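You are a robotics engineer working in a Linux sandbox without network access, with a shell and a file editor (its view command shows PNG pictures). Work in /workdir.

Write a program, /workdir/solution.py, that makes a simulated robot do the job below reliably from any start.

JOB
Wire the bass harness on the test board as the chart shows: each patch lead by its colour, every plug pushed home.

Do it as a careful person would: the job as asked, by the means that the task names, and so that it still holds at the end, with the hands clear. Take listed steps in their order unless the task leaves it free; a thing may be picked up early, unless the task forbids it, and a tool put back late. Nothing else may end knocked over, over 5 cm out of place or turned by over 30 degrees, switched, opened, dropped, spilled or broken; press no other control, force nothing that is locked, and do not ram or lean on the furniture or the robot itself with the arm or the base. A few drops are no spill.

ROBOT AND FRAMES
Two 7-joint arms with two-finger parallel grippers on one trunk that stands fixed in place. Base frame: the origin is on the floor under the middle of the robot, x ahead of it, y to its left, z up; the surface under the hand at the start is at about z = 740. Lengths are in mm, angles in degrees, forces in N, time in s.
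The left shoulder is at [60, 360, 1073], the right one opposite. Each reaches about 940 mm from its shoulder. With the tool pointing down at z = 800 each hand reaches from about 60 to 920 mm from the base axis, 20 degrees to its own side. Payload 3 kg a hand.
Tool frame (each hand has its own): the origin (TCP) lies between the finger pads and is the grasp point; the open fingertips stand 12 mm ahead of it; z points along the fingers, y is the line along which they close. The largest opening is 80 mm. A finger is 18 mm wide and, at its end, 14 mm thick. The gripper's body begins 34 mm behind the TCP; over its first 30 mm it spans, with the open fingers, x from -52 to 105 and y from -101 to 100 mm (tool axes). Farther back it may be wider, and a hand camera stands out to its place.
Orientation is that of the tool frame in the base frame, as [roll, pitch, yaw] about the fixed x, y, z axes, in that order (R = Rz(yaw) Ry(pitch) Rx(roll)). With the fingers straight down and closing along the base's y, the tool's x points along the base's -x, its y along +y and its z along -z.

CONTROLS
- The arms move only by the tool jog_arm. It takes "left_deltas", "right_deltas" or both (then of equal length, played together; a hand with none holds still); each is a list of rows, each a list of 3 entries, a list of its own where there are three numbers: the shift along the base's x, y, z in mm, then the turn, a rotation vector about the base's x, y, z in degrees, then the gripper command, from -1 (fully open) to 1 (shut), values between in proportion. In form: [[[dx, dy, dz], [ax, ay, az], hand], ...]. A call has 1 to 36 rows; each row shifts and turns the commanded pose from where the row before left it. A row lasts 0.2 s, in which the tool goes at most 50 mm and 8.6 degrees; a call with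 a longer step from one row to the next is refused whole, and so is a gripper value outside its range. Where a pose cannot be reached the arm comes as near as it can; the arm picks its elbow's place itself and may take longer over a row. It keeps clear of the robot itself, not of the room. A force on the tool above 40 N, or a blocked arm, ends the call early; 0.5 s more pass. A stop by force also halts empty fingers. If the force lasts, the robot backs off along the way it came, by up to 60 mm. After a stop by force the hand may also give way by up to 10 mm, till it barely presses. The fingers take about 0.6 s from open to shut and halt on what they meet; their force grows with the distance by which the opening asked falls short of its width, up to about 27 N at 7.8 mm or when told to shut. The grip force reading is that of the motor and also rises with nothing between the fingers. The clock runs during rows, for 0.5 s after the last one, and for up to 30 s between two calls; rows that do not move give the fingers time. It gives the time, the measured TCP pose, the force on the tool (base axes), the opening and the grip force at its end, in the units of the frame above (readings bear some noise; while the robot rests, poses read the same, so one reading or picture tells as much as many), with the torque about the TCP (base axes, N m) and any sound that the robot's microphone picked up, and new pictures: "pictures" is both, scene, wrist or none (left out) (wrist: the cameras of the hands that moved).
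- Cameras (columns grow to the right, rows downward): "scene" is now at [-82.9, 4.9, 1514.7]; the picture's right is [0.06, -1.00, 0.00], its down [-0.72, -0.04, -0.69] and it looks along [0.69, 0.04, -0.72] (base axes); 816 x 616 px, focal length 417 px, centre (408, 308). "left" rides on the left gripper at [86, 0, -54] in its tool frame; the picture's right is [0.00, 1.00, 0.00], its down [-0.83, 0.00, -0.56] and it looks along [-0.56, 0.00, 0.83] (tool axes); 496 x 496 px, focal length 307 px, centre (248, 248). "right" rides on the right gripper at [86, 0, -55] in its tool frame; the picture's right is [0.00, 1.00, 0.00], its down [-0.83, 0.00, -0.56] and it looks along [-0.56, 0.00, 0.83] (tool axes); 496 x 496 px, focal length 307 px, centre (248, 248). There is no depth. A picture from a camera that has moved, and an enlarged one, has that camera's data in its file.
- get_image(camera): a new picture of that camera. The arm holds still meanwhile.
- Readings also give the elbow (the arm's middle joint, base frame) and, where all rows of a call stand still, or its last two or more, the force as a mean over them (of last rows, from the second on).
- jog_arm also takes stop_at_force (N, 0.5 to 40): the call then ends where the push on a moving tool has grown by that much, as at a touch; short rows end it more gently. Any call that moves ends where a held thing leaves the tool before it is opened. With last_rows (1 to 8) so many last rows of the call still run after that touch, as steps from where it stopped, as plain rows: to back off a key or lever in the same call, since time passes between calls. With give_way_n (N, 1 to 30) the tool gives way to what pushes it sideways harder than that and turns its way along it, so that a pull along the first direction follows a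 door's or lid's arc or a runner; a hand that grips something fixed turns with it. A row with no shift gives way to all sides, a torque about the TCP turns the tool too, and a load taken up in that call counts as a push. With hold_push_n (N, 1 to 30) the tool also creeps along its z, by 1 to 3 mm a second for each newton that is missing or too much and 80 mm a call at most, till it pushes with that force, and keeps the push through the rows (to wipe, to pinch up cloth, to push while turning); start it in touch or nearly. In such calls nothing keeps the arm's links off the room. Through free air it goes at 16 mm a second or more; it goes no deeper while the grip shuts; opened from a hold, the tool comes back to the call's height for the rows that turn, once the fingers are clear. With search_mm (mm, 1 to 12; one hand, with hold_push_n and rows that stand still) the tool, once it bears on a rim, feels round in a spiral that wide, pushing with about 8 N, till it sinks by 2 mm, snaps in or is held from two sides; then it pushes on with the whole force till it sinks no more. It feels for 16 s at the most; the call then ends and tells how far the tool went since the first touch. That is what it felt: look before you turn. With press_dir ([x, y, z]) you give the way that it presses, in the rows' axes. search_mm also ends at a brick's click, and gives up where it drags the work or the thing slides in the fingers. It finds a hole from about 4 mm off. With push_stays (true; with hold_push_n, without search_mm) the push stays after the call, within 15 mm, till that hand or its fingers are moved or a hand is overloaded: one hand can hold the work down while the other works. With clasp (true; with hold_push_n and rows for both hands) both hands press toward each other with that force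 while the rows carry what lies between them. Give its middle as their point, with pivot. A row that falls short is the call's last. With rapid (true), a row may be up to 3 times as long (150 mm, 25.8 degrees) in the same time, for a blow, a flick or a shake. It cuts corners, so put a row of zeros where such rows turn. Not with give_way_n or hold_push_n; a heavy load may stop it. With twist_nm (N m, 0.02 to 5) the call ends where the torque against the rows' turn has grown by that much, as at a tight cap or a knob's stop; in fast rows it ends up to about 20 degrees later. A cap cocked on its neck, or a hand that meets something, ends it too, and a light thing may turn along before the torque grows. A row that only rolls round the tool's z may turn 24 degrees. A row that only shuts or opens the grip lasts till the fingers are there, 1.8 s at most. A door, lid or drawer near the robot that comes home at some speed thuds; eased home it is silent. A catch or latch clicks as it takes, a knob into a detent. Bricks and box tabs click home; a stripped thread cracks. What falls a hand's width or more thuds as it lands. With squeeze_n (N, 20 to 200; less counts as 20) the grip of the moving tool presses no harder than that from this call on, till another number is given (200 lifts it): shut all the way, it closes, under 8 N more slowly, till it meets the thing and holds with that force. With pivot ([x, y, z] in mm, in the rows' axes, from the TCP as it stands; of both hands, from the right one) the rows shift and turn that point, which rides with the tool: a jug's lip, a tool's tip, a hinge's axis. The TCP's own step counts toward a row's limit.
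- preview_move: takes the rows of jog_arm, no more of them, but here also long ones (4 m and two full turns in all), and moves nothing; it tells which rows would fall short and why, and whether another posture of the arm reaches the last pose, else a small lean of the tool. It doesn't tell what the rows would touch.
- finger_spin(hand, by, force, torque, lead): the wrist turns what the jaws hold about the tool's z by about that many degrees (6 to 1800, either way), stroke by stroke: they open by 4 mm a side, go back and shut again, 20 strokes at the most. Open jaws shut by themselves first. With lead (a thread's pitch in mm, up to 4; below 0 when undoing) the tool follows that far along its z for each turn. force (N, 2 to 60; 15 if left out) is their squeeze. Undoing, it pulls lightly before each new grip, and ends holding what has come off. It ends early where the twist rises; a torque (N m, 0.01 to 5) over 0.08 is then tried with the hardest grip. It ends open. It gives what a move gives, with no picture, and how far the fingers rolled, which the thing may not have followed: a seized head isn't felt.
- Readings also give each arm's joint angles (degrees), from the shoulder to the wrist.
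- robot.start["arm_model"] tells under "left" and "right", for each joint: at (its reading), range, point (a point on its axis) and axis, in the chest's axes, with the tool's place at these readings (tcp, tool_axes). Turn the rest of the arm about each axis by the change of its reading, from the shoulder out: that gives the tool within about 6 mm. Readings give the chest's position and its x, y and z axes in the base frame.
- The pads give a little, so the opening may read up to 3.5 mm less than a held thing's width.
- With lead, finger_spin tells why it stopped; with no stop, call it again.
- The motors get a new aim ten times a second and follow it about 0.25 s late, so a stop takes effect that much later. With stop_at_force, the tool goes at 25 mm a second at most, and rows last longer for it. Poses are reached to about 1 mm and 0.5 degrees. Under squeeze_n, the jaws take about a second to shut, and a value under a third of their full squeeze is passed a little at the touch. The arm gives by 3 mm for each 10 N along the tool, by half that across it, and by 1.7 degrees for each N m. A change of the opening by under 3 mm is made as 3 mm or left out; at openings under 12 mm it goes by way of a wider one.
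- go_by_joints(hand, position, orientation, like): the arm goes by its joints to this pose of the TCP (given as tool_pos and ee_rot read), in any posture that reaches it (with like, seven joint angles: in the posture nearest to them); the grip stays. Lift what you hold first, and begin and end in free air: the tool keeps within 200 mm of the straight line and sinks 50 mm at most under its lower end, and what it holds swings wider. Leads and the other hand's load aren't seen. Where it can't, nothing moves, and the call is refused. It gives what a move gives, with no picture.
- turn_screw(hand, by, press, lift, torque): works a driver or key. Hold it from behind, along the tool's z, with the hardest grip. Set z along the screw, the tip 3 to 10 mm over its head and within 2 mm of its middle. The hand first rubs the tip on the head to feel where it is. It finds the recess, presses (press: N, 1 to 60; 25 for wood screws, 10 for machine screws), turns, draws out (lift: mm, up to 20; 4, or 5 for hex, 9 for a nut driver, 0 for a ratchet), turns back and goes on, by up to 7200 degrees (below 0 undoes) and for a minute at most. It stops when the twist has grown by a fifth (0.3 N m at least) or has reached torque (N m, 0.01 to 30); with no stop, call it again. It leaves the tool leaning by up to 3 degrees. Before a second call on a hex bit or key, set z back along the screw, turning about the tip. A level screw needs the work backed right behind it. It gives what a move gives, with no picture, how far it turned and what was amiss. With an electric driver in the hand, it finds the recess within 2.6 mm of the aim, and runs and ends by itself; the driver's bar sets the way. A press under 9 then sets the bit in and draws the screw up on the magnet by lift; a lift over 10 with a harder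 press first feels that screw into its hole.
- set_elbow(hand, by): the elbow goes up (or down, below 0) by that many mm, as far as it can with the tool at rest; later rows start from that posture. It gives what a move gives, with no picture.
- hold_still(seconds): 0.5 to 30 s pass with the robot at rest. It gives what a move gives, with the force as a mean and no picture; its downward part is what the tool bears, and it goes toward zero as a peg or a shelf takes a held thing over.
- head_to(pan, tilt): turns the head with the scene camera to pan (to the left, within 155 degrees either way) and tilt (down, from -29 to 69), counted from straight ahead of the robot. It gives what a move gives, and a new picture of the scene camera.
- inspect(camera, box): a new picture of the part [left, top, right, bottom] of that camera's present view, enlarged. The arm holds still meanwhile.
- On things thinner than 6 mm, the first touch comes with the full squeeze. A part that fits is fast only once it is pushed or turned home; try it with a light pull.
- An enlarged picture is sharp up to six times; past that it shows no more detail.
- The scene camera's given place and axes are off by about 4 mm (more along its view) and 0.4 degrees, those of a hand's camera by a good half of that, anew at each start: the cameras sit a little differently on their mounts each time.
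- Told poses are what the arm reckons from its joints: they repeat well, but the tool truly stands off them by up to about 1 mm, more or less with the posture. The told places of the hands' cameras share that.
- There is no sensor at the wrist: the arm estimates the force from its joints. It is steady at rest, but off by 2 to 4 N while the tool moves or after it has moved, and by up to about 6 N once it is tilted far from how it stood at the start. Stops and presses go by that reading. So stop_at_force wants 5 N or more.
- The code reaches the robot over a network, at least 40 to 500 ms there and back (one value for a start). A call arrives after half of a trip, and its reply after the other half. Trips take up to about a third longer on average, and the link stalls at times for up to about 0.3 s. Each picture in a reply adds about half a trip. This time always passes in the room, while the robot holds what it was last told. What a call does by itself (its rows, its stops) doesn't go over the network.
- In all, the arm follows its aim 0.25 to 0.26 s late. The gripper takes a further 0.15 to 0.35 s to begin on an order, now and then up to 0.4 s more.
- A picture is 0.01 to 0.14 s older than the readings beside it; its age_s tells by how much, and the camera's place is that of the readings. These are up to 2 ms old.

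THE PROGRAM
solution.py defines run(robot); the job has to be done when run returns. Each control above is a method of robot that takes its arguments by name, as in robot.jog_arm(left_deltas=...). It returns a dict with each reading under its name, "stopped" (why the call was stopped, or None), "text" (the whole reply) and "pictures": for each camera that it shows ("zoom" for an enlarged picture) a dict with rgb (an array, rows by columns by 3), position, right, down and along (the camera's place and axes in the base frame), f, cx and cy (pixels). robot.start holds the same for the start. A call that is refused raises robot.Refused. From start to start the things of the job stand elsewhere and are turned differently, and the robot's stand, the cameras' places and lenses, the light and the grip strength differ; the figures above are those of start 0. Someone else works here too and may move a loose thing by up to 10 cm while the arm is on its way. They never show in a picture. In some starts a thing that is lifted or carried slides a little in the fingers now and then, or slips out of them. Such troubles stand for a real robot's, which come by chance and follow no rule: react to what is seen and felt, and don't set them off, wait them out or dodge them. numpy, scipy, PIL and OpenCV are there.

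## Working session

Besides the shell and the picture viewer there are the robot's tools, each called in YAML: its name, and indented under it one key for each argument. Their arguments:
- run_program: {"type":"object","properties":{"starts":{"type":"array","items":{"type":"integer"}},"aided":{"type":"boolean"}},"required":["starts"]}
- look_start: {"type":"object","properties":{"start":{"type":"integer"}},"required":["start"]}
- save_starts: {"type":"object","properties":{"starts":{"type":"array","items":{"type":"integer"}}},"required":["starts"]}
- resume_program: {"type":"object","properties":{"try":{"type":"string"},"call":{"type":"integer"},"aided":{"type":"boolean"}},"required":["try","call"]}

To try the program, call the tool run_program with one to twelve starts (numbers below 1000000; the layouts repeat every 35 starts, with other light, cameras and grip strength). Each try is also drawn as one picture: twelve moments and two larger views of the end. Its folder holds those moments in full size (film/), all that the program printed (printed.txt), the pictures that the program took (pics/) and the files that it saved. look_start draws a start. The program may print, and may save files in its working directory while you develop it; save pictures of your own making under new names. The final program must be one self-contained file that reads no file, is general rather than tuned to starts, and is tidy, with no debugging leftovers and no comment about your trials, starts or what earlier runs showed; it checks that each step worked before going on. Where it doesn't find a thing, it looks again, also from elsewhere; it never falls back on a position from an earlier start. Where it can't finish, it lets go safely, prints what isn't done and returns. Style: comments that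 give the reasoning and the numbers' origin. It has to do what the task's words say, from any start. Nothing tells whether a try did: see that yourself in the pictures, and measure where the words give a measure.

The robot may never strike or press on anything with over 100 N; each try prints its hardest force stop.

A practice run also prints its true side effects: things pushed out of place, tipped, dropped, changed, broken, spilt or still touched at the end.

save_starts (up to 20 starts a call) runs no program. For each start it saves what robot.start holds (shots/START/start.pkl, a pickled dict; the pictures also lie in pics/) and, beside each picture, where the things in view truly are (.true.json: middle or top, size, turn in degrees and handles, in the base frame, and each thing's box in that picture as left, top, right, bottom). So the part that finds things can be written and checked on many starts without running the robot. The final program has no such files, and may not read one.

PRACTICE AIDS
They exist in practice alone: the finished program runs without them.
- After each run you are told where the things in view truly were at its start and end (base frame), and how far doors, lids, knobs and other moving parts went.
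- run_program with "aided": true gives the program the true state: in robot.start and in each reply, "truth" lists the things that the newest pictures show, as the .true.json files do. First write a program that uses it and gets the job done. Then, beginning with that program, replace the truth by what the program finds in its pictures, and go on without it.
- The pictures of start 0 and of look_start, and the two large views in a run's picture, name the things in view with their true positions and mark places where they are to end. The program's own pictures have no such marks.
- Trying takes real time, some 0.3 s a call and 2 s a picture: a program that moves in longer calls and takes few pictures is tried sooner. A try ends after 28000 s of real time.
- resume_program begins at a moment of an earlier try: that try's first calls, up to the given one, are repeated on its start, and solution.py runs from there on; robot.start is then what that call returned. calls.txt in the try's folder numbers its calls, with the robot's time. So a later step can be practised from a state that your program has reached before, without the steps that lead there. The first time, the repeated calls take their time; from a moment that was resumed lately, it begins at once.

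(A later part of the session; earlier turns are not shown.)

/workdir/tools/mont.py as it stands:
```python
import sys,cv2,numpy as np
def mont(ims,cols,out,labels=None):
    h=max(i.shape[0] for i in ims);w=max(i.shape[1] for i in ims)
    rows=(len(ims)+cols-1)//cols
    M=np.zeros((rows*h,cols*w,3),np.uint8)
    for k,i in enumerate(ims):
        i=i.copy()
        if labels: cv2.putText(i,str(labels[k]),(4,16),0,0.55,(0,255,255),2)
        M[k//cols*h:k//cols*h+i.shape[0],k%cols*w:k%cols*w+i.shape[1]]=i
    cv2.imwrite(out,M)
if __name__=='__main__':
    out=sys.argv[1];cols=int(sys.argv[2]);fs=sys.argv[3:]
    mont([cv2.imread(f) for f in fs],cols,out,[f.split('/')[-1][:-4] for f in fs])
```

View /workdir/v/sc0.png

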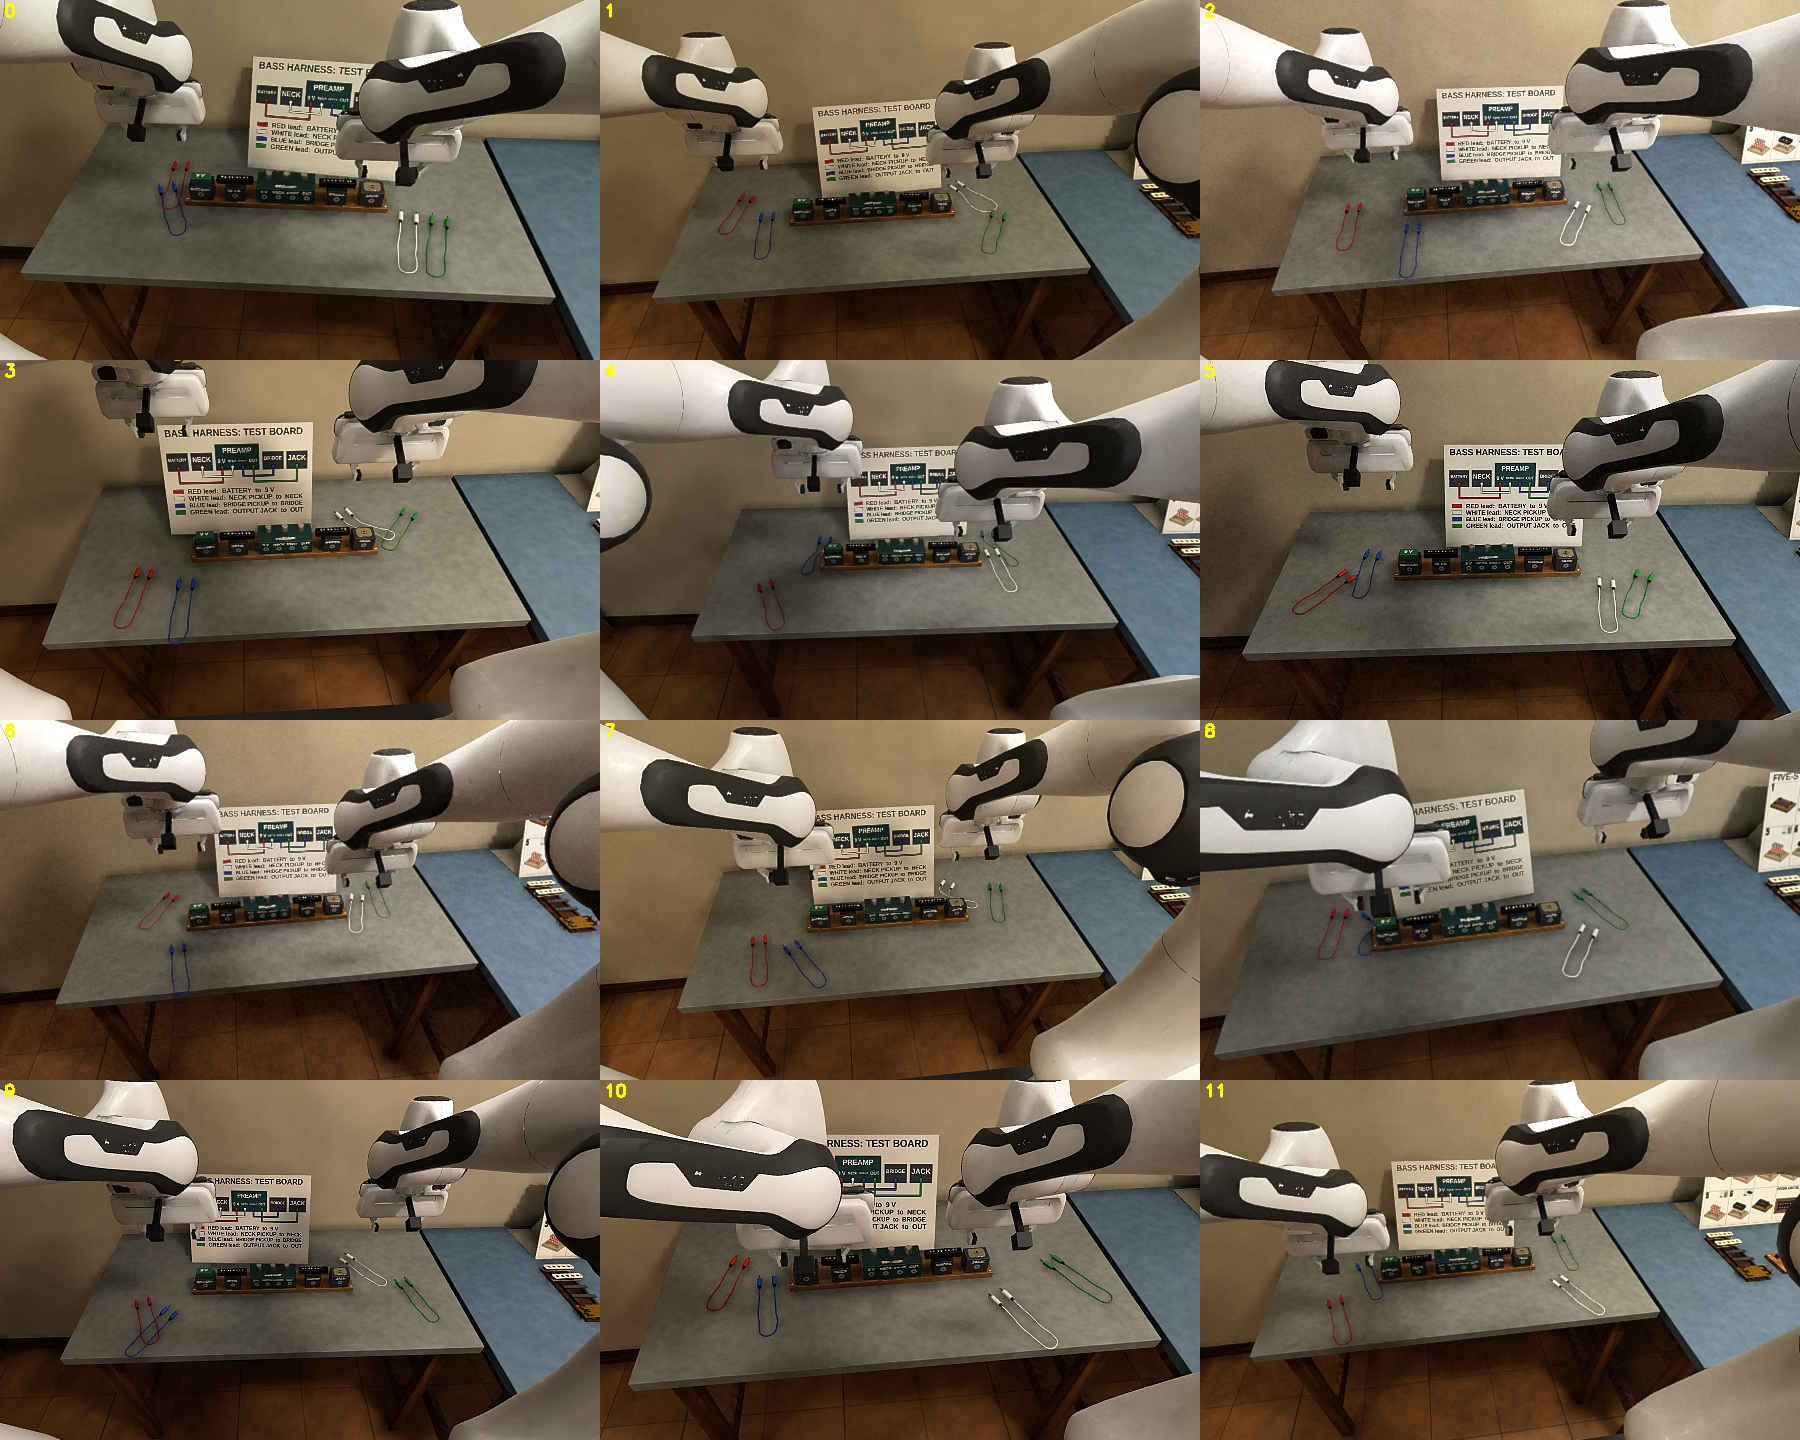

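View /workdir/v/sc1.png

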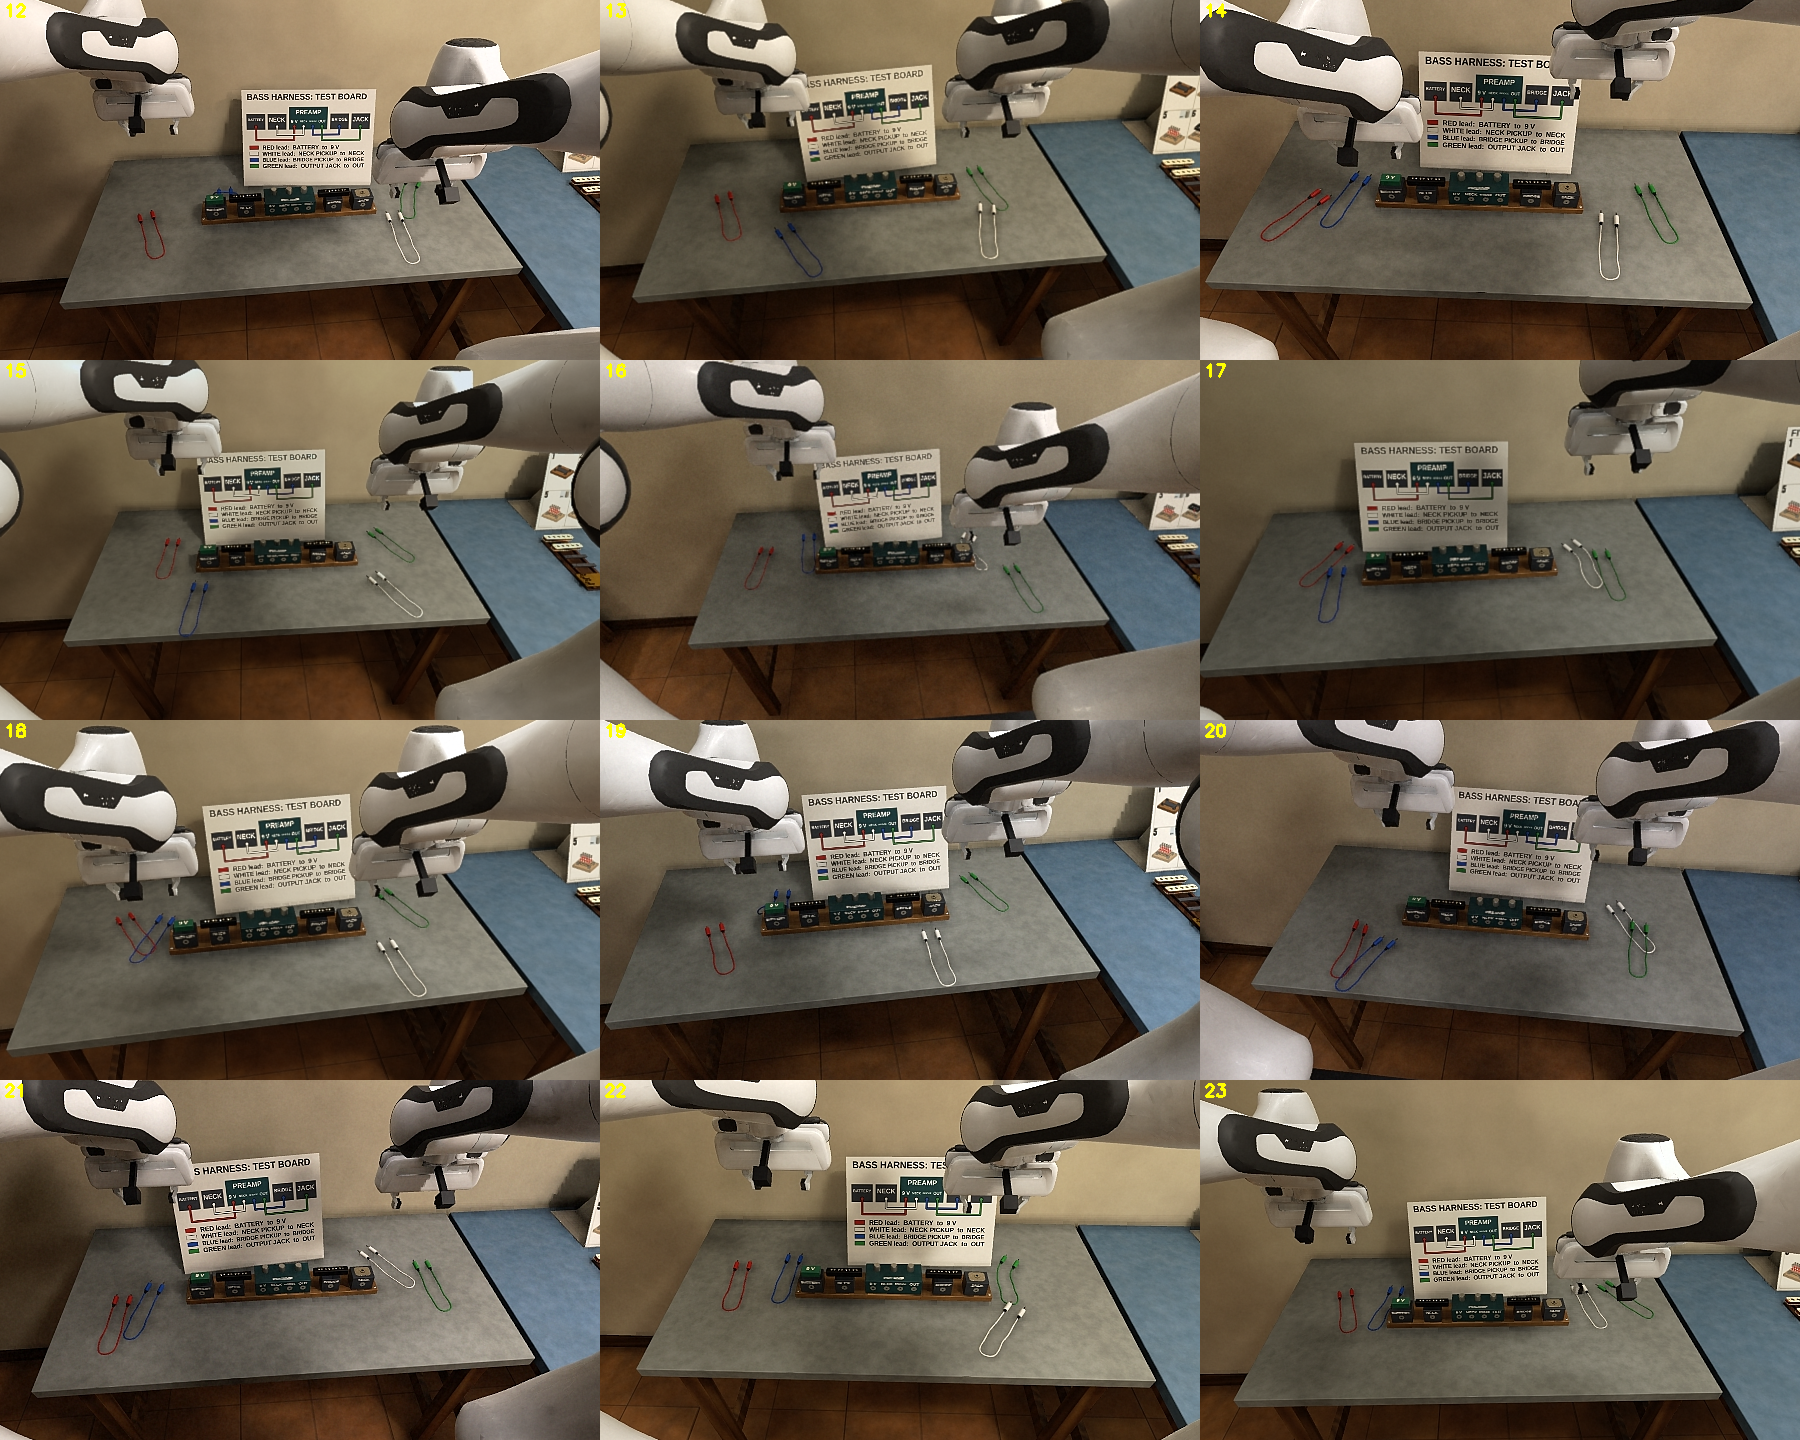

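View /workdir/v/sc2.png

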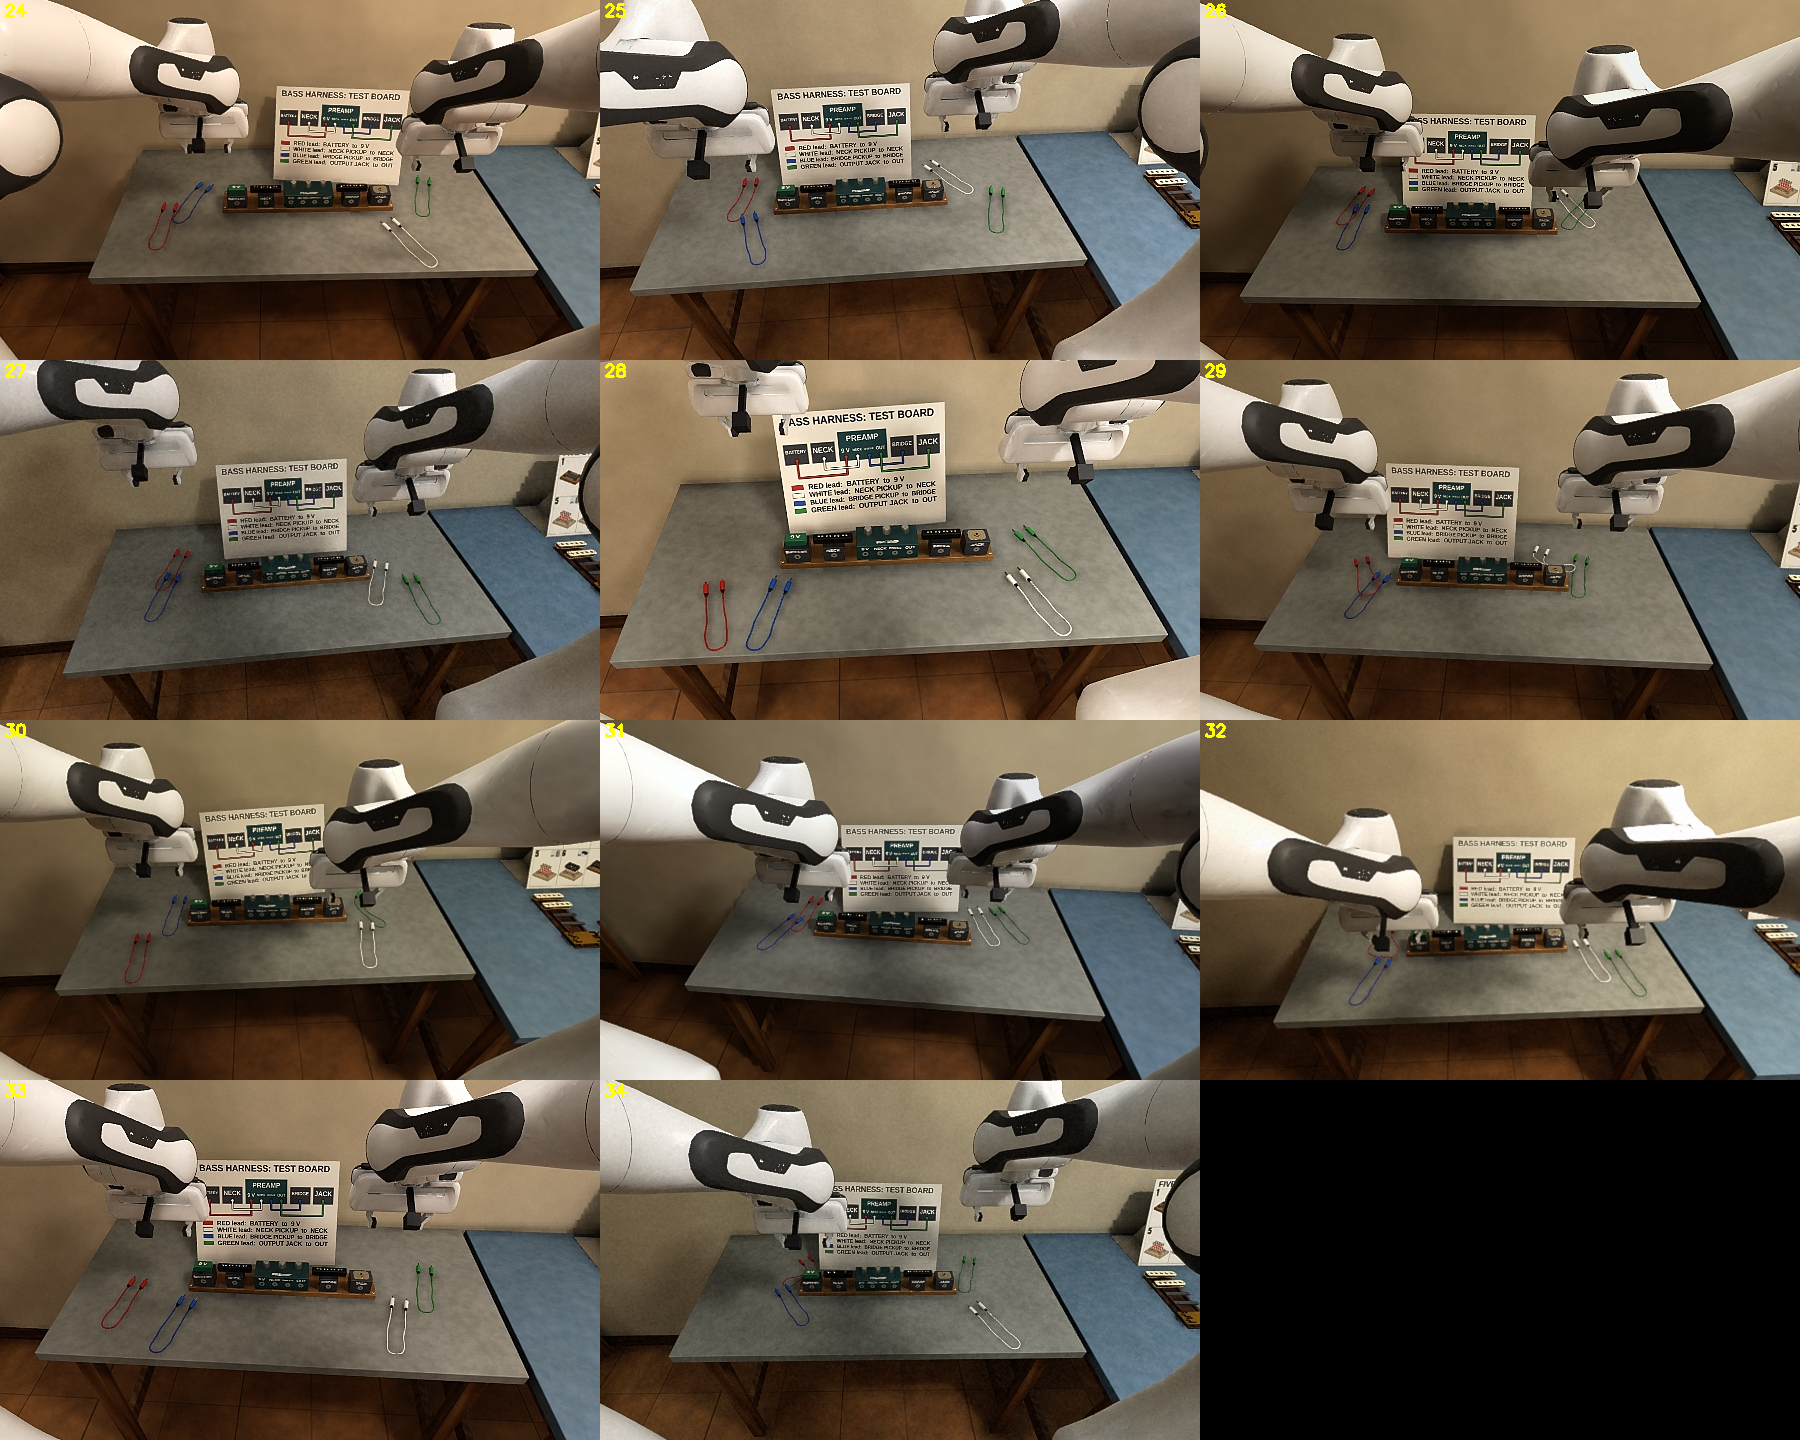

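```bash
cd /workdir; python3 - <<'E'
import json,pickle
for s in range(35):
    T={}
    for c in ['scene','left','right']:
        for t in json.load(open(f'shots/{s}/pics/000_{c}.true.json'))['things']:
            T[(t['name'],tuple(t['centre']))]=t
    o=[]
    for k,t in T.items():
        if 'plug' in k[0]: o.append('%s(%d,%d,%d|%d,%d)'%(k[0][0],*k[1],t['yaw']+90,t['tilt']))
        elif 'lead' not in k[0]: o.append(str(k))
    print(s,' '.join(o))
E
```

```text
0 r(844,365,746|2,90) r(845,327,746|2,90) w(677,-262,746|-10,90) w(671,-299,746|-10,90) b(741,379,746|22,89) b(756,344,746|24,89) g(669,-338,746|-15,90) g(659,-375,746|-15,90)
1 r(894,377,746|-15,90) r(884,340,746|-15,90) w(886,-359,746|33,90) w(906,-391,746|33,90) b(788,295,746|1,90) b(789,257,746|1,90) g(741,-455,746|-30,90) g(723,-488,746|-30,90)
2 r(741,332,746|-2,90) r(739,294,746|-2,90) w(681,-408,746|-35,90) w(659,-440,746|-35,90) b(635,138,746|-5,90) b(631,100,746|-5,90) g(762,-512,746|-5,90) g(758,-550,746|-5,90)
3 r(558,344,746|-10,90) r(551,307,746|-10,90) w(755,-243,746|26,90) w(771,-277,746|26,90) b(513,226,746|-3,90) b(512,188,746|-3,90) g(762,-449,746|-37,90) g(739,-480,746|-37,90) ('wiring chart', (785.0, 58.0, 873.0))
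4 r(618,328,746|21,90) r(632,293,746|21,90) w(751,-411,746|5,90) w(754,-449,746|5,90) b(840,163,746|-3,90) b(838,125,746|-3,90) g(854,-424,746|-9,90) g(848,-461,746|-9,90)
5 r(771,351,746|-40,90) r(747,322,746|-40,90) w(709,-375,746|-13,90) w(700,-412,746|-13,90) b(855,297,746|-9,90) b(848,259,746|-9,90) g(742,-493,746|-32,90) g(722,-526,746|-32,90)
6 r(932,285,746|-28,90) r(915,252,746|-28,90) w(844,-373,746|-18,90) w(833,-409,746|-18,90) b(663,240,746|8,90) b(668,202,746|8,90) g(905,-449,746|-4,90) g(902,-487,746|-4,90)
7 r(617,317,746|8,90) r(622,279,746|8,90) w(840,-338,746|-34,90) w(819,-369,746|-34,90) b(572,209,746|32,90) b(592,177,746|32,90) g(802,-506,746|-16,90) g(792,-543,746|-16,90) ('wiring chart', (856.0, -79.0, 873.0))
8 r(809,266,746|-9,90) r(803,229,746|-9,90) w(630,-425,746|-37,90) w(606,-456,746|-37,90) b(783,175,746|37,90) b(806,145,746|37,90) g(766,-460,746|23,90) g(781,-495,746|23,90)
9 r(647,421,746|21,90) r(661,385,746|23,90) w(843,-271,746|37,90) w(867,-301,746|38,90) b(621,327,746|-29,90) b(600,294,746|-29,90) g(714,-439,746|16,90) g(725,-476,746|16,90)
10 r(765,310,746|-16,90) r(754,273,746|-16,90) w(556,-362,746|26,90) w(573,-397,746|26,90) b(678,230,746|5,90) b(681,192,746|5,90) g(667,-540,746|32,90) g(687,-572,746|32,90)
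11 r(669,347,746|16,90) r(679,311,746|16,90) w(661,-378,746|30,90) w(680,-411,746|30,90) b(833,275,746|24,90) b(848,240,746|24,90) g(895,-441,746|1,90)
12 r(729,336,746|19,90) r(742,300,746|19,90) w(669,-411,746|-1,90) w(668,-449,746|-1,90) b(829,102,746|2,90) b(830,64,746|2,90) g(832,-527,746|-36,90) g(810,-558,746|-36,90)
13 r(709,389,746|18,90) r(721,353,746|18,90) w(599,-378,746|-15,90) w(589,-415,746|-15,90) b(560,198,746|30,90) b(579,165,746|30,90) g(754,-388,746|7,90) g(759,-426,746|7,90) ('wiring chart', (868.0, -75.0, 873.0))
14 r(627,469,746|-34,90) r(605,437,746|-34,90) w(575,-273,746|-9,90) w(569,-311,746|-9,90) b(694,379,746|-17,90) b(682,343,746|-17,90) g(678,-387,746|8,90) g(683,-425,746|8,90) ('wiring chart', (824.0, -7.0, 873.0))
15 r(841,314,746|-4,90) r(839,277,746|-4,90) w(615,-357,746|29,90) w(634,-390,746|29,90) b(625,201,746|-8,90) b(620,164,746|-8,90) g(840,-413,746|30,90) g(859,-445,746|30,90) ('wiring chart', (906.0, -30.0, 873.0))
16 r(761,348,746|-8,90) r(756,310,746|-8,90) w(795,-381,746|-36,90) w(773,-412,746|-36,90) b(823,204,746|3,90) b(826,167,746|3,90) g(614,-476,746|7,90) g(618,-514,746|7,90) ('wiring chart', (856.0, -80.0, 873.0))
17 r(857,340,746|-27,90) r(840,306,746|-26,90) w(800,-331,746|29,90) w(818,-364,746|29,90) b(747,345,746|0,90) b(747,307,746|0,90) g(764,-404,746|-1,90) g(764,-442,746|-1,90)
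18 r(896,298,746|24,90) r(913,265,746|28,90) w(685,-403,746|7,90) w(690,-440,746|7,90) b(890,186,746|-22,89) b(875,150,746|-24,90) g(903,-470,746|23,90) g(918,-505,746|23,90)
19 r(772,347,746|18,90) r(783,311,746|18,90) w(681,-243,746|1,90) w(682,-281,746|1,90) b(915,168,746|-4,90) b(913,131,746|-4,90) g(915,-424,746|21,90) g(929,-459,746|21,90)
20 r(571,431,746|0,90) r(557,399,746|4,90) w(718,-303,746|25,90) w(734,-337,746|25,90) b(521,350,746|-29,90) b(514,311,746|-28,90) g(656,-358,746|-12,91) g(648,-396,746|-11,89) ('wiring chart', (830.0, -23.0, 873.0))
21 r(615,397,746|-3,90) r(613,359,746|-3,90) w(747,-327,746|32,90) w(768,-359,746|32,90) b(661,315,746|-14,90) b(652,278,746|-14,90) g(690,-473,746|2,90) g(691,-511,746|3,90) ('wiring chart', (811.0, 14.0, 873.0))
22 r(758,446,746|3,90) r(760,408,746|3,90) w(619,-319,746|-35,90) w(597,-350,746|-35,90) b(797,300,746|-5,90) b(794,262,746|-5,90) g(809,-345,746|-33,90) g(789,-377,746|-33,90) ('wiring chart', (861.0, -90.0, 873.0))
23 r(833,424,746|17,90) r(844,388,746|17,90) w(847,-326,746|10,90) w(854,-363,746|10,90) b(856,267,746|-6,90) b(852,229,746|-6,90) g(854,-419,746|35,90) g(876,-450,746|35,90)
24 r(767,337,746|-4,90) r(765,299,746|-4,90) w(668,-340,746|27,90) w(685,-374,746|27,90) b(874,238,746|-29,90) b(856,205,746|-29,90) g(886,-501,746|-19,90) g(874,-537,746|-19,90)
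25 r(840,363,746|0,90) r(841,325,746|0,90) w(870,-248,746|36,90) w(892,-279,746|36,90) b(671,340,746|17,90) b(682,303,746|17,90) g(739,-431,746|-18,90) g(728,-467,746|-18,90)
26 r(893,423,746|-20,90) r(880,387,746|-20,90) w(873,-248,746|25,90) w(890,-282,746|26,90) b(797,418,746|-5,90) b(793,380,746|-5,90) g(864,-354,746|-39,90) g(844,-380,746|-43,90) ('wiring chart', (884.0, 50.0, 873.0))
27 r(833,245,746|-18,90) r(821,208,746|-18,90) w(705,-415,746|-24,90) w(690,-450,746|-24,90) b(721,262,746|-16,89) b(710,225,746|-16,90) g(625,-489,746|1,90) g(625,-527,746|1,90) ('wiring chart', (870.0, -130.0, 873.0))
28 r(532,370,746|12,90) r(540,333,746|12,90) w(522,-359,746|21,90) w(536,-394,746|22,90) b(541,214,746|-14,90) b(532,177,746|-14,90) g(668,-417,746|25,90) g(684,-452,746|25,90) ('wiring chart', (802.0, -18.0, 873.0))
29 r(783,454,746|25,90) r(799,420,746|25,90) w(886,-144,746|-21,90) w(872,-180,746|-21,90) b(727,371,746|-19,90) b(715,335,746|-19,90) g(845,-273,746|-19,90) g(832,-309,746|-19,90)
30 r(686,401,746|2,90) r(687,363,746|2,90) w(715,-321,746|-10,90) w(708,-358,746|-10,90) b(877,312,746|-5,90) b(874,275,746|-5,90) g(873,-346,746|-34,90) g(852,-378,746|-34,90)
31 r(879,353,746|-12,90) r(871,316,746|-12,90) w(860,-244,746|15,90) w(871,-281,746|15,90) b(779,399,746|-27,90) b(762,365,746|-27,90) g(869,-326,746|23,90) g(884,-360,746|24,90) ('wiring chart', (926.0, 16.0, 873.0))
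32 r(877,300,746|2,90) r(879,262,746|2,90) w(775,-364,746|10,90) w(782,-401,746|10,90) b(725,289,746|-20,90) b(713,253,746|-20,90) g(717,-454,746|10,90) g(724,-492,746|10,90)
33 r(713,474,746|-10,90) r(706,436,746|-10,90) w(679,-275,746|-13,90) w(670,-312,746|-13,90) b(649,313,746|-15,90) b(639,276,746|-15,90) g(825,-376,746|-11,90) g(818,-413,746|-11,90) ('wiring chart', (903.0, 91.0, 873.0))
34 r(862,268,746|35,90) r(884,237,746|35,90) w(615,-316,746|28,90) w(633,-350,746|28,90) b(703,325,746|32,90) b(723,293,746|32,90) g(874,-343,746|-19,90) g(862,-379,746|-19,90)
```

```bash
cd /workdir; cat > solution.py <<'E'
import numpy as np, pickle
from scipy.spatial.transform import Rotation as Ro
def Rof(r,h): return Ro.from_euler('xyz',r[h+'_ee_rot'],degrees=True).as_matrix()
def ori(yaw,pitch):
    # pitch>0: fingers point forward
    return Ro.from_euler('z',yaw,degrees=True).as_matrix()@Ro.from_euler('y',-pitch,degrees=True).as_matrix()@np.diag([-1.,1,-1])
def run(robot):
    S={'r':robot.start}
    def go(h,p,R,g=-1,**k):
        r=S['r'];d=np.array(p)-r[h+'_tool_pos'];w=Ro.from_matrix(R@Rof(r,h).T).as_rotvec(degrees=True)
        n=int(max(np.linalg.norm(d)/35,np.linalg.norm(w)/7))+1
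        S['r']=robot.jog_arm(**{h+'_deltas':[[(d/n).tolist(),(w/n).tolist(),g]]*n},pictures=k.pop('pictures','wrist'),**k)
        print(S['r']['text'])
        return S['r']
    print(robot.start.get('truth'))
    go('left',[500,420,1025],ori(0,0))
    go('right',[500,-420,1025],ori(0,0),pictures='both')
    r=robot.inspect(camera='scene',box=[300,230,530,310]); print(r['text'])
    r=robot.inspect(camera='scene',box=[370,130,550,270])
    go('right',[600,-50,900],ori(0,0))
    go('right',[640,-50,800],ori(0,0))
    r=robot.inspect(camera='right',box=[120,150,380,410])
    go('right',[640,-50,800],ori(0,30))
    r=robot.inspect(camera='right',box=[120,120,380,380])
    go('right',[680,-50,780],ori(0,30))
    go('right',[680,-262,810],ori(0,0))
    r=robot.inspect(camera='right',box=[120,120,380,380])
    go('right',[680,-262,780],ori(-10,0))
    go('right',[680,-262,780],ori(-10,-25))
    r=robot.inspect(camera='right',box=[120,120,380,380])
    go('right',[680,-262,780],ori(-10,30),g=0.5,pictures='both')
E
```

```text
(no output)
```

run_program:
  starts: [0]
  aided: true

```text
start 0: the program ran to its end; ended at 23 s after 16 calls; force stops 3, the hardest at 45 N; side effects: none; picture: runs/004_start0/film.png
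truly, at the start (base frame, mm): red patch lead middle [743.0, 343.0, 743.0]; red plug middle [844.0, 365.0, 746.0], turned -88.0 degrees; red plug middle [845.0, 327.0, 746.0], turned -88.0 degrees; white patch lead middle [571.0, -262.0, 743.0]; white plug middle [677.0, -262.0, 746.0], turned -100.0 degrees; white plug middle [671.0, -299.0, 746.0], turned -100.0 degrees; blue patch lead middle [652.0, 321.0, 744.0]; blue plug middle [741.0, 379.0, 746.0], turned -68.0 degrees; blue plug middle [756.0, 344.0, 746.0], turned -66.0 degrees; green patch lead middle [563.0, -329.0, 743.0]; green plug middle [669.0, -338.0, 746.0], turned -105.0 degrees; green plug middle [659.0, -375.0, 746.0], turned -105.0 degrees
truly, at the end (base frame, mm): red patch lead middle [743.0, 343.0, 743.0]; red plug middle [844.0, 365.0, 746.0], turned -88.0 degrees; red plug middle [845.0, 327.0, 746.0], turned -88.0 degrees; white patch lead middle [571.0, -262.0, 743.0]; white plug middle [677.0, -262.0, 746.0], turned -100.0 degrees; white plug middle [671.0, -299.0, 746.0], turned -100.0 degrees; blue patch lead middle [652.0, 321.0, 744.0]; blue plug middle [741.0, 379.0, 746.0], turned -68.0 degrees; blue plug middle [756.0, 344.0, 746.0], turned -66.0 degrees; green patch lead middle [563.0, -329.0, 743.0]; green plug middle [669.0, -338.0, 746.0], turned -105.0 degrees; wiring chart middle [919.0, -65.0, 873.0], turned -95.0 degrees
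bow: [60.1, 367.2, 1400.1]
right_tool_pos: [678.2, -259.6, 792.7]
right_ee_rot: [-179.5, 0.0, 175.1]
right_force: [-2.3, -1.3, -1.2]
right_ft_torque: [0.05, 0.0, -0.07]
right_grip_width: 80.0
right_grip_force: 0.1
right_joint angles: [3.1, 37.6, 6.2, 108.9, -7.6, 34.0, 19.3]
right_elbow: [316.8, -336.8, 1272.9]
right joints allow a turn about the tool's z of: [140.0, -260.0]
chest position: [-0.2, 0.1, 1073.0]
chest axes: [[1.0, 0.0, 0.0], [0.0, 1.0, 0.0], [0.0, 0.0, 1.0]]
head pan, tilt: [3.5, 46.1]
stops so far: 2, the hardest at 40 N
stopped in row 2 (right hand): the force on the tool passed its limit at 40 N (the readings are from after the stop); the commanded pose is now the measured one
t: 19.9
left_tool_pos: [500.1, 419.5, 1024.3]
left_ee_rot: [180.0, -0.1, -180.0]
left_force: [-0.5, 0.0, -1.2]
left_ft_torque: [0.07, -0.06, -0.05]
left_grip_width: 80.0
left_grip_force: 0.0
left_joint angles: [-2.7, -14.4, -4.9, 141.9, -1.6, 52.6, -6.5]
left_elbow: [60.1, 367.2, 1400.1]
right_tool_pos: [674.8, -258.1, 793.4]
right_ee_rot: [177.1, -17.1, 175.8]
right_force: [-2.8, 1.6, 1.6]
right_ft_torque: [0.33, 0.12, 0.25]
right_grip_width: 80.0
right_grip_force: 0.6
right_joint angles: [-0.9, 44.0, 10.1, 94.5, -0.9, 58.2, 12.7]
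right_elbow: [338.2, -350.1, 1244.1]
right joints allow a turn about the tool's z of: [130.0, -250.0]
chest position: [-0.1, 0.1, 1073.0]
chest axes: [[1.0, 0.0001, -0.0001], [-0.0001, 1.0, 0.0], [0.0001, 0.0, 1.0]]
head pan, tilt: [3.5, 46.0]
stops so far: 3, the hardest at 45 N
stopped in row 4 (right hand): the force on the tool passed its limit at 45 N (the readings are from after the stop); the commanded pose is now the measured one
t: 22.4
left_tool_pos: [500.1, 419.6, 1024.8]
left_ee_rot: [180.0, 0.0, -180.0]
left_force: [-1.4, -0.7, -1.5]
left_ft_torque: [0.09, -0.17, -0.09]
left_grip_width: 80.0
left_grip_force: 0.1
left_joint angles: [-2.7, -14.5, -4.9, 141.9, -1.6, 52.6, -6.5]
left_elbow: [60.1, 367.2, 1400.1]
right_tool_pos: [679.5, -262.3, 780.1]
right_ee_rot: [179.9, 30.0, 168.8]
right_force: [2.2, 0.4, -0.1]
right_ft_torque: [0.01, 0.05, -0.06]
right_grip_width: 20.3
right_grip_force: 0.1
right_joint angles: [33.1, 42.2, -25.0, 123.6, -13.9, -10.3, 43.5]
right_elbow: [303.0, -242.9, 1257.0]
right joints allow a turn about the tool's z of: [160.0, -310.0]
chest position: [-0.2, 0.1, 1073.0]
chest axes: [[1.0, 0.0001, 0.0], [-0.0001, 1.0, 0.0], [0.0, 0.0, 1.0]]
head pan, tilt: [3.5, 46.1]
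stops so far: 3, the hardest at 45 N
```

```bash
cd /workdir; ls runs/004_start0 runs/004_start0/*/; cat runs/004_start0/calls.txt | cut -c1-250; grep -E "stopped|right_tool_pos|right_ee" runs/004_start0/printed.txt
```

```text
runs/004_start0:
calls.txt
film
film.png
pics
printed.txt
solution.py

runs/004_start0/film/:
00_0s.png
01_0s.png
02_4s.png
03_4s.png
04_11s.png
05_11s.png
06_17s.png
07_17s.png
08_22s.png
09_22s.png
10_23s.png
11_23s.png

runs/004_start0/pics/:
000_left.json
000_left.png
000_right.json
000_right.png
000_scene.json
000_scene.png
001_left.json
001_left.png
002_right.json
002_right.png
002_scene.json
002_scene.png
003_zoom.json
003_zoom.png
004_zoom.json
004_zoom.png
005_right.json
005_right.png
006_right.json
006_right.png
008_zoom.json
008_zoom.png
009_right.json
009_right.png
010_zoom.json
010_zoom.png
011_right.json
011_right.png
012_right.json
012_right.png
014_zoom.json
014_zoom.png
015_right.json
015_right.png
016_right.json
016_right.png
017_zoom.json
017_zoom.png
018_right.json
018_right.png
018_scene.json
018_scene.png
1 1.6 s jog_arm
2 4.0 s jog_arm
3 4.4 s inspect
4 4.6 s inspect
5 8.6 s jog_arm
6 10.9 s jog_arm
7 11.2 s inspect
8 12.9 s jog_arm
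9 13.2 s inspect
10 14.6 s jog_arm
11 16.8 s jog_arm
12 17.1 s inspect
13 18.3 s jog_arm
14 19.9 s jog_arm
15 20.1 s inspect
16 22.4 s jog_arm
right_tool_pos: [504.2, -157.3, 1031.9]
right_ee_rot: [-180.0, -0.1, -179.9]
right_tool_pos: [499.7, -420.1, 1024.2]
right_ee_rot: [179.9, -0.1, -179.9]
right_tool_pos: [600.7, -51.6, 900.8]
right_ee_rot: [-179.8, 0.3, 179.9]
right_tool_pos: [640.1, -48.5, 799.8]
right_ee_rot: [179.8, 0.0, 179.9]
right_tool_pos: [639.8, -50.6, 799.7]
right_ee_rot: [-179.9, 29.7, -179.8]
right_tool_pos: [678.1, -49.5, 780.5]
right_ee_rot: [-179.8, 30.2, 179.9]
stopped in row 2 (right hand): the force on the tool passed its limit at 40 N (the readings are from after the stop); the commanded pose is now the measured one
right_tool_pos: [680.3, -262.4, 809.9]
right_ee_rot: [179.9, -0.2, -179.8]
right_tool_pos: [678.2, -259.6, 792.7]
right_ee_rot: [-179.5, 0.0, 175.1]
stopped in row 2 (right hand): the force on the tool passed its limit at 40 N (the readings are from after the stop); the commanded pose is now the measured one
right_tool_pos: [674.8, -258.1, 793.4]
right_ee_rot: [177.1, -17.1, 175.8]
stopped in row 4 (right hand): the force on the tool passed its limit at 45 N (the readings are from after the stop); the commanded pose is now the measured one
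right_tool_pos: [679.5, -262.3, 780.1]
right_ee_rot: [179.9, 30.0, 168.8]
```

View /workdir/runs/004_start0/film.png

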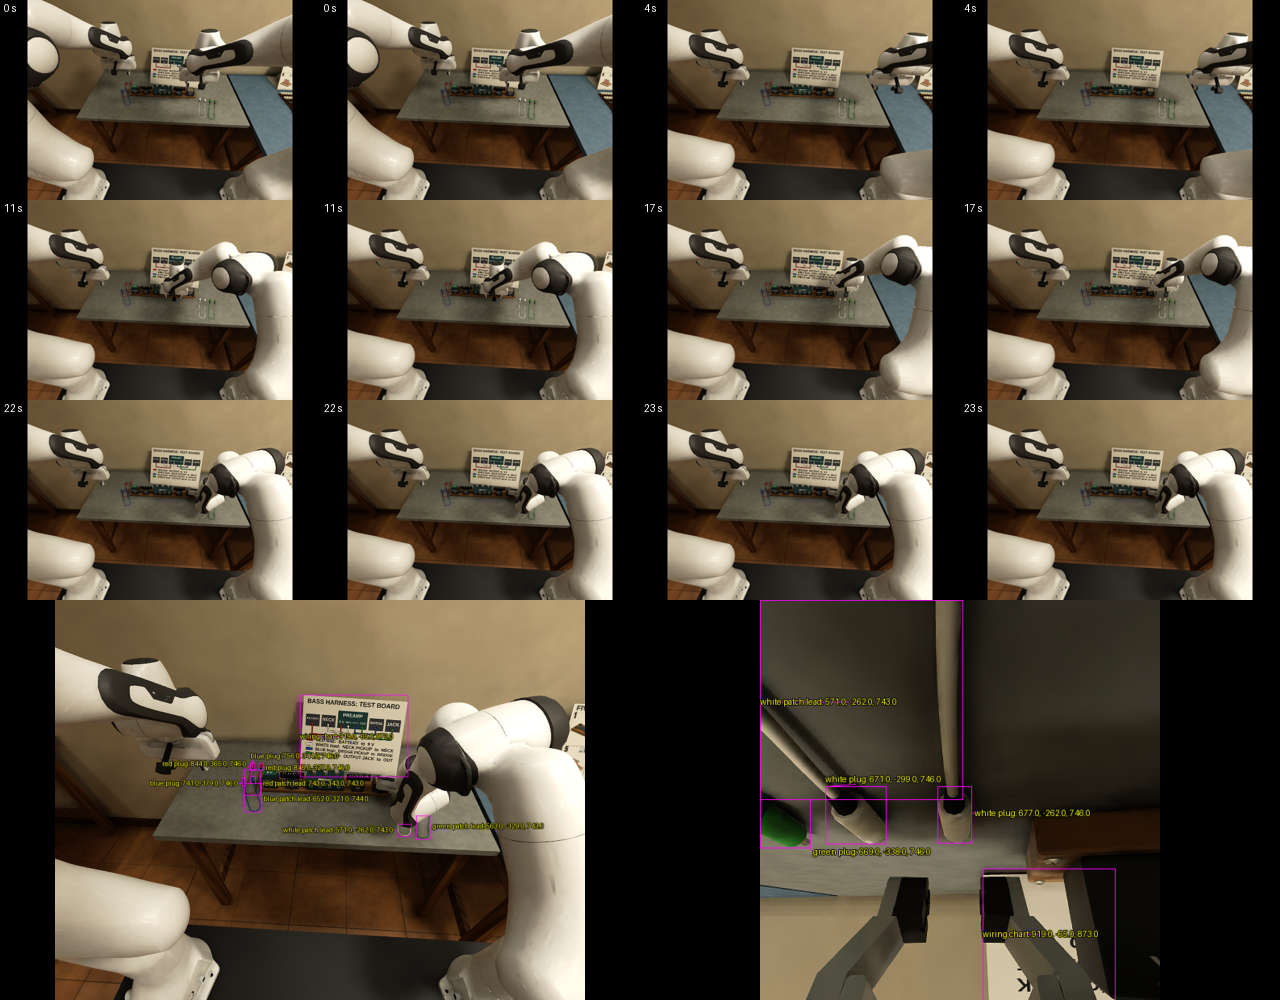

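```bash
cd /workdir; P=runs/004_start0/pics; python3 -c "
import cv2,glob
for f in sorted(glob.glob('$P/*zoom.png')): print(f,cv2.imread(f).shape, open(f[:-3]+'json').read())
"; python3 tools/mont.py v/a.png 3 $P/005_right.png $P/006_right.png $P/009_right.png $P/011_right.png $P/012_right.png $P/015_right.png $P/016_right.png $P/018_right.png
```

```text
runs/004_start0/pics/003_zoom.png (616, 816, 3) {"position": [-82.9, 4.9, 1514.7], "right": [0.061, -0.9981, 0.0], "down": [-0.7186, -0.0439, -0.694], "along": [0.6927, 0.0424, -0.72], "f": 1480.5, "cx": 383.2, "cy": 442.8, "age_s": 0.05}
runs/004_start0/pics/004_zoom.png (616, 816, 3) {"position": [-82.9, 5.0, 1514.7], "right": [0.061, -0.9981, 0.0], "down": [-0.7186, -0.0439, -0.694], "along": [0.6927, 0.0424, -0.72], "f": 1836.1, "cx": 179.2, "cy": 783.2, "age_s": 0.034}
runs/004_start0/pics/008_zoom.png (496, 496, 3) {"position": [554.6, -48.9, 854.7], "right": [0.0011, 1.0, 0.0051], "down": [0.8267, -0.0037, 0.5626], "along": [0.5626, 0.0036, -0.8267], "f": 585.3, "cx": 244.2, "cy": 187.0, "age_s": 0.038}
runs/004_start0/pics/010_zoom.png (496, 496, 3) {"position": [538.9, -50.8, 804.2], "right": [-0.0032, 1.0, -0.0031], "down": [0.4385, 0.0041, 0.8987], "along": [0.8987, 0.0014, -0.4385], "f": 585.3, "cx": 244.2, "cy": 244.2, "age_s": 0.017}
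runs/004_start0/pics/014_zoom.png (496, 496, 3) {"position": [595.2, -262.7, 864.8], "right": [-0.0025, 1.0, -0.0001], "down": [0.8285, 0.0021, 0.56], "along": [0.56, 0.0013, -0.8285], "f": 585.3, "cx": 244.2, "cy": 244.2, "age_s": 0.036}
runs/004_start0/pics/017_zoom.png (496, 496, 3) {"position": [609.2, -255.9, 871.7], "right": [0.0937, 0.9946, 0.0442], "down": [0.9504, -0.1026, 0.2935], "along": [0.2964, 0.0145, -0.955], "f": 585.3, "cx": 244.2, "cy": 244.2, "age_s": 0.046}
```

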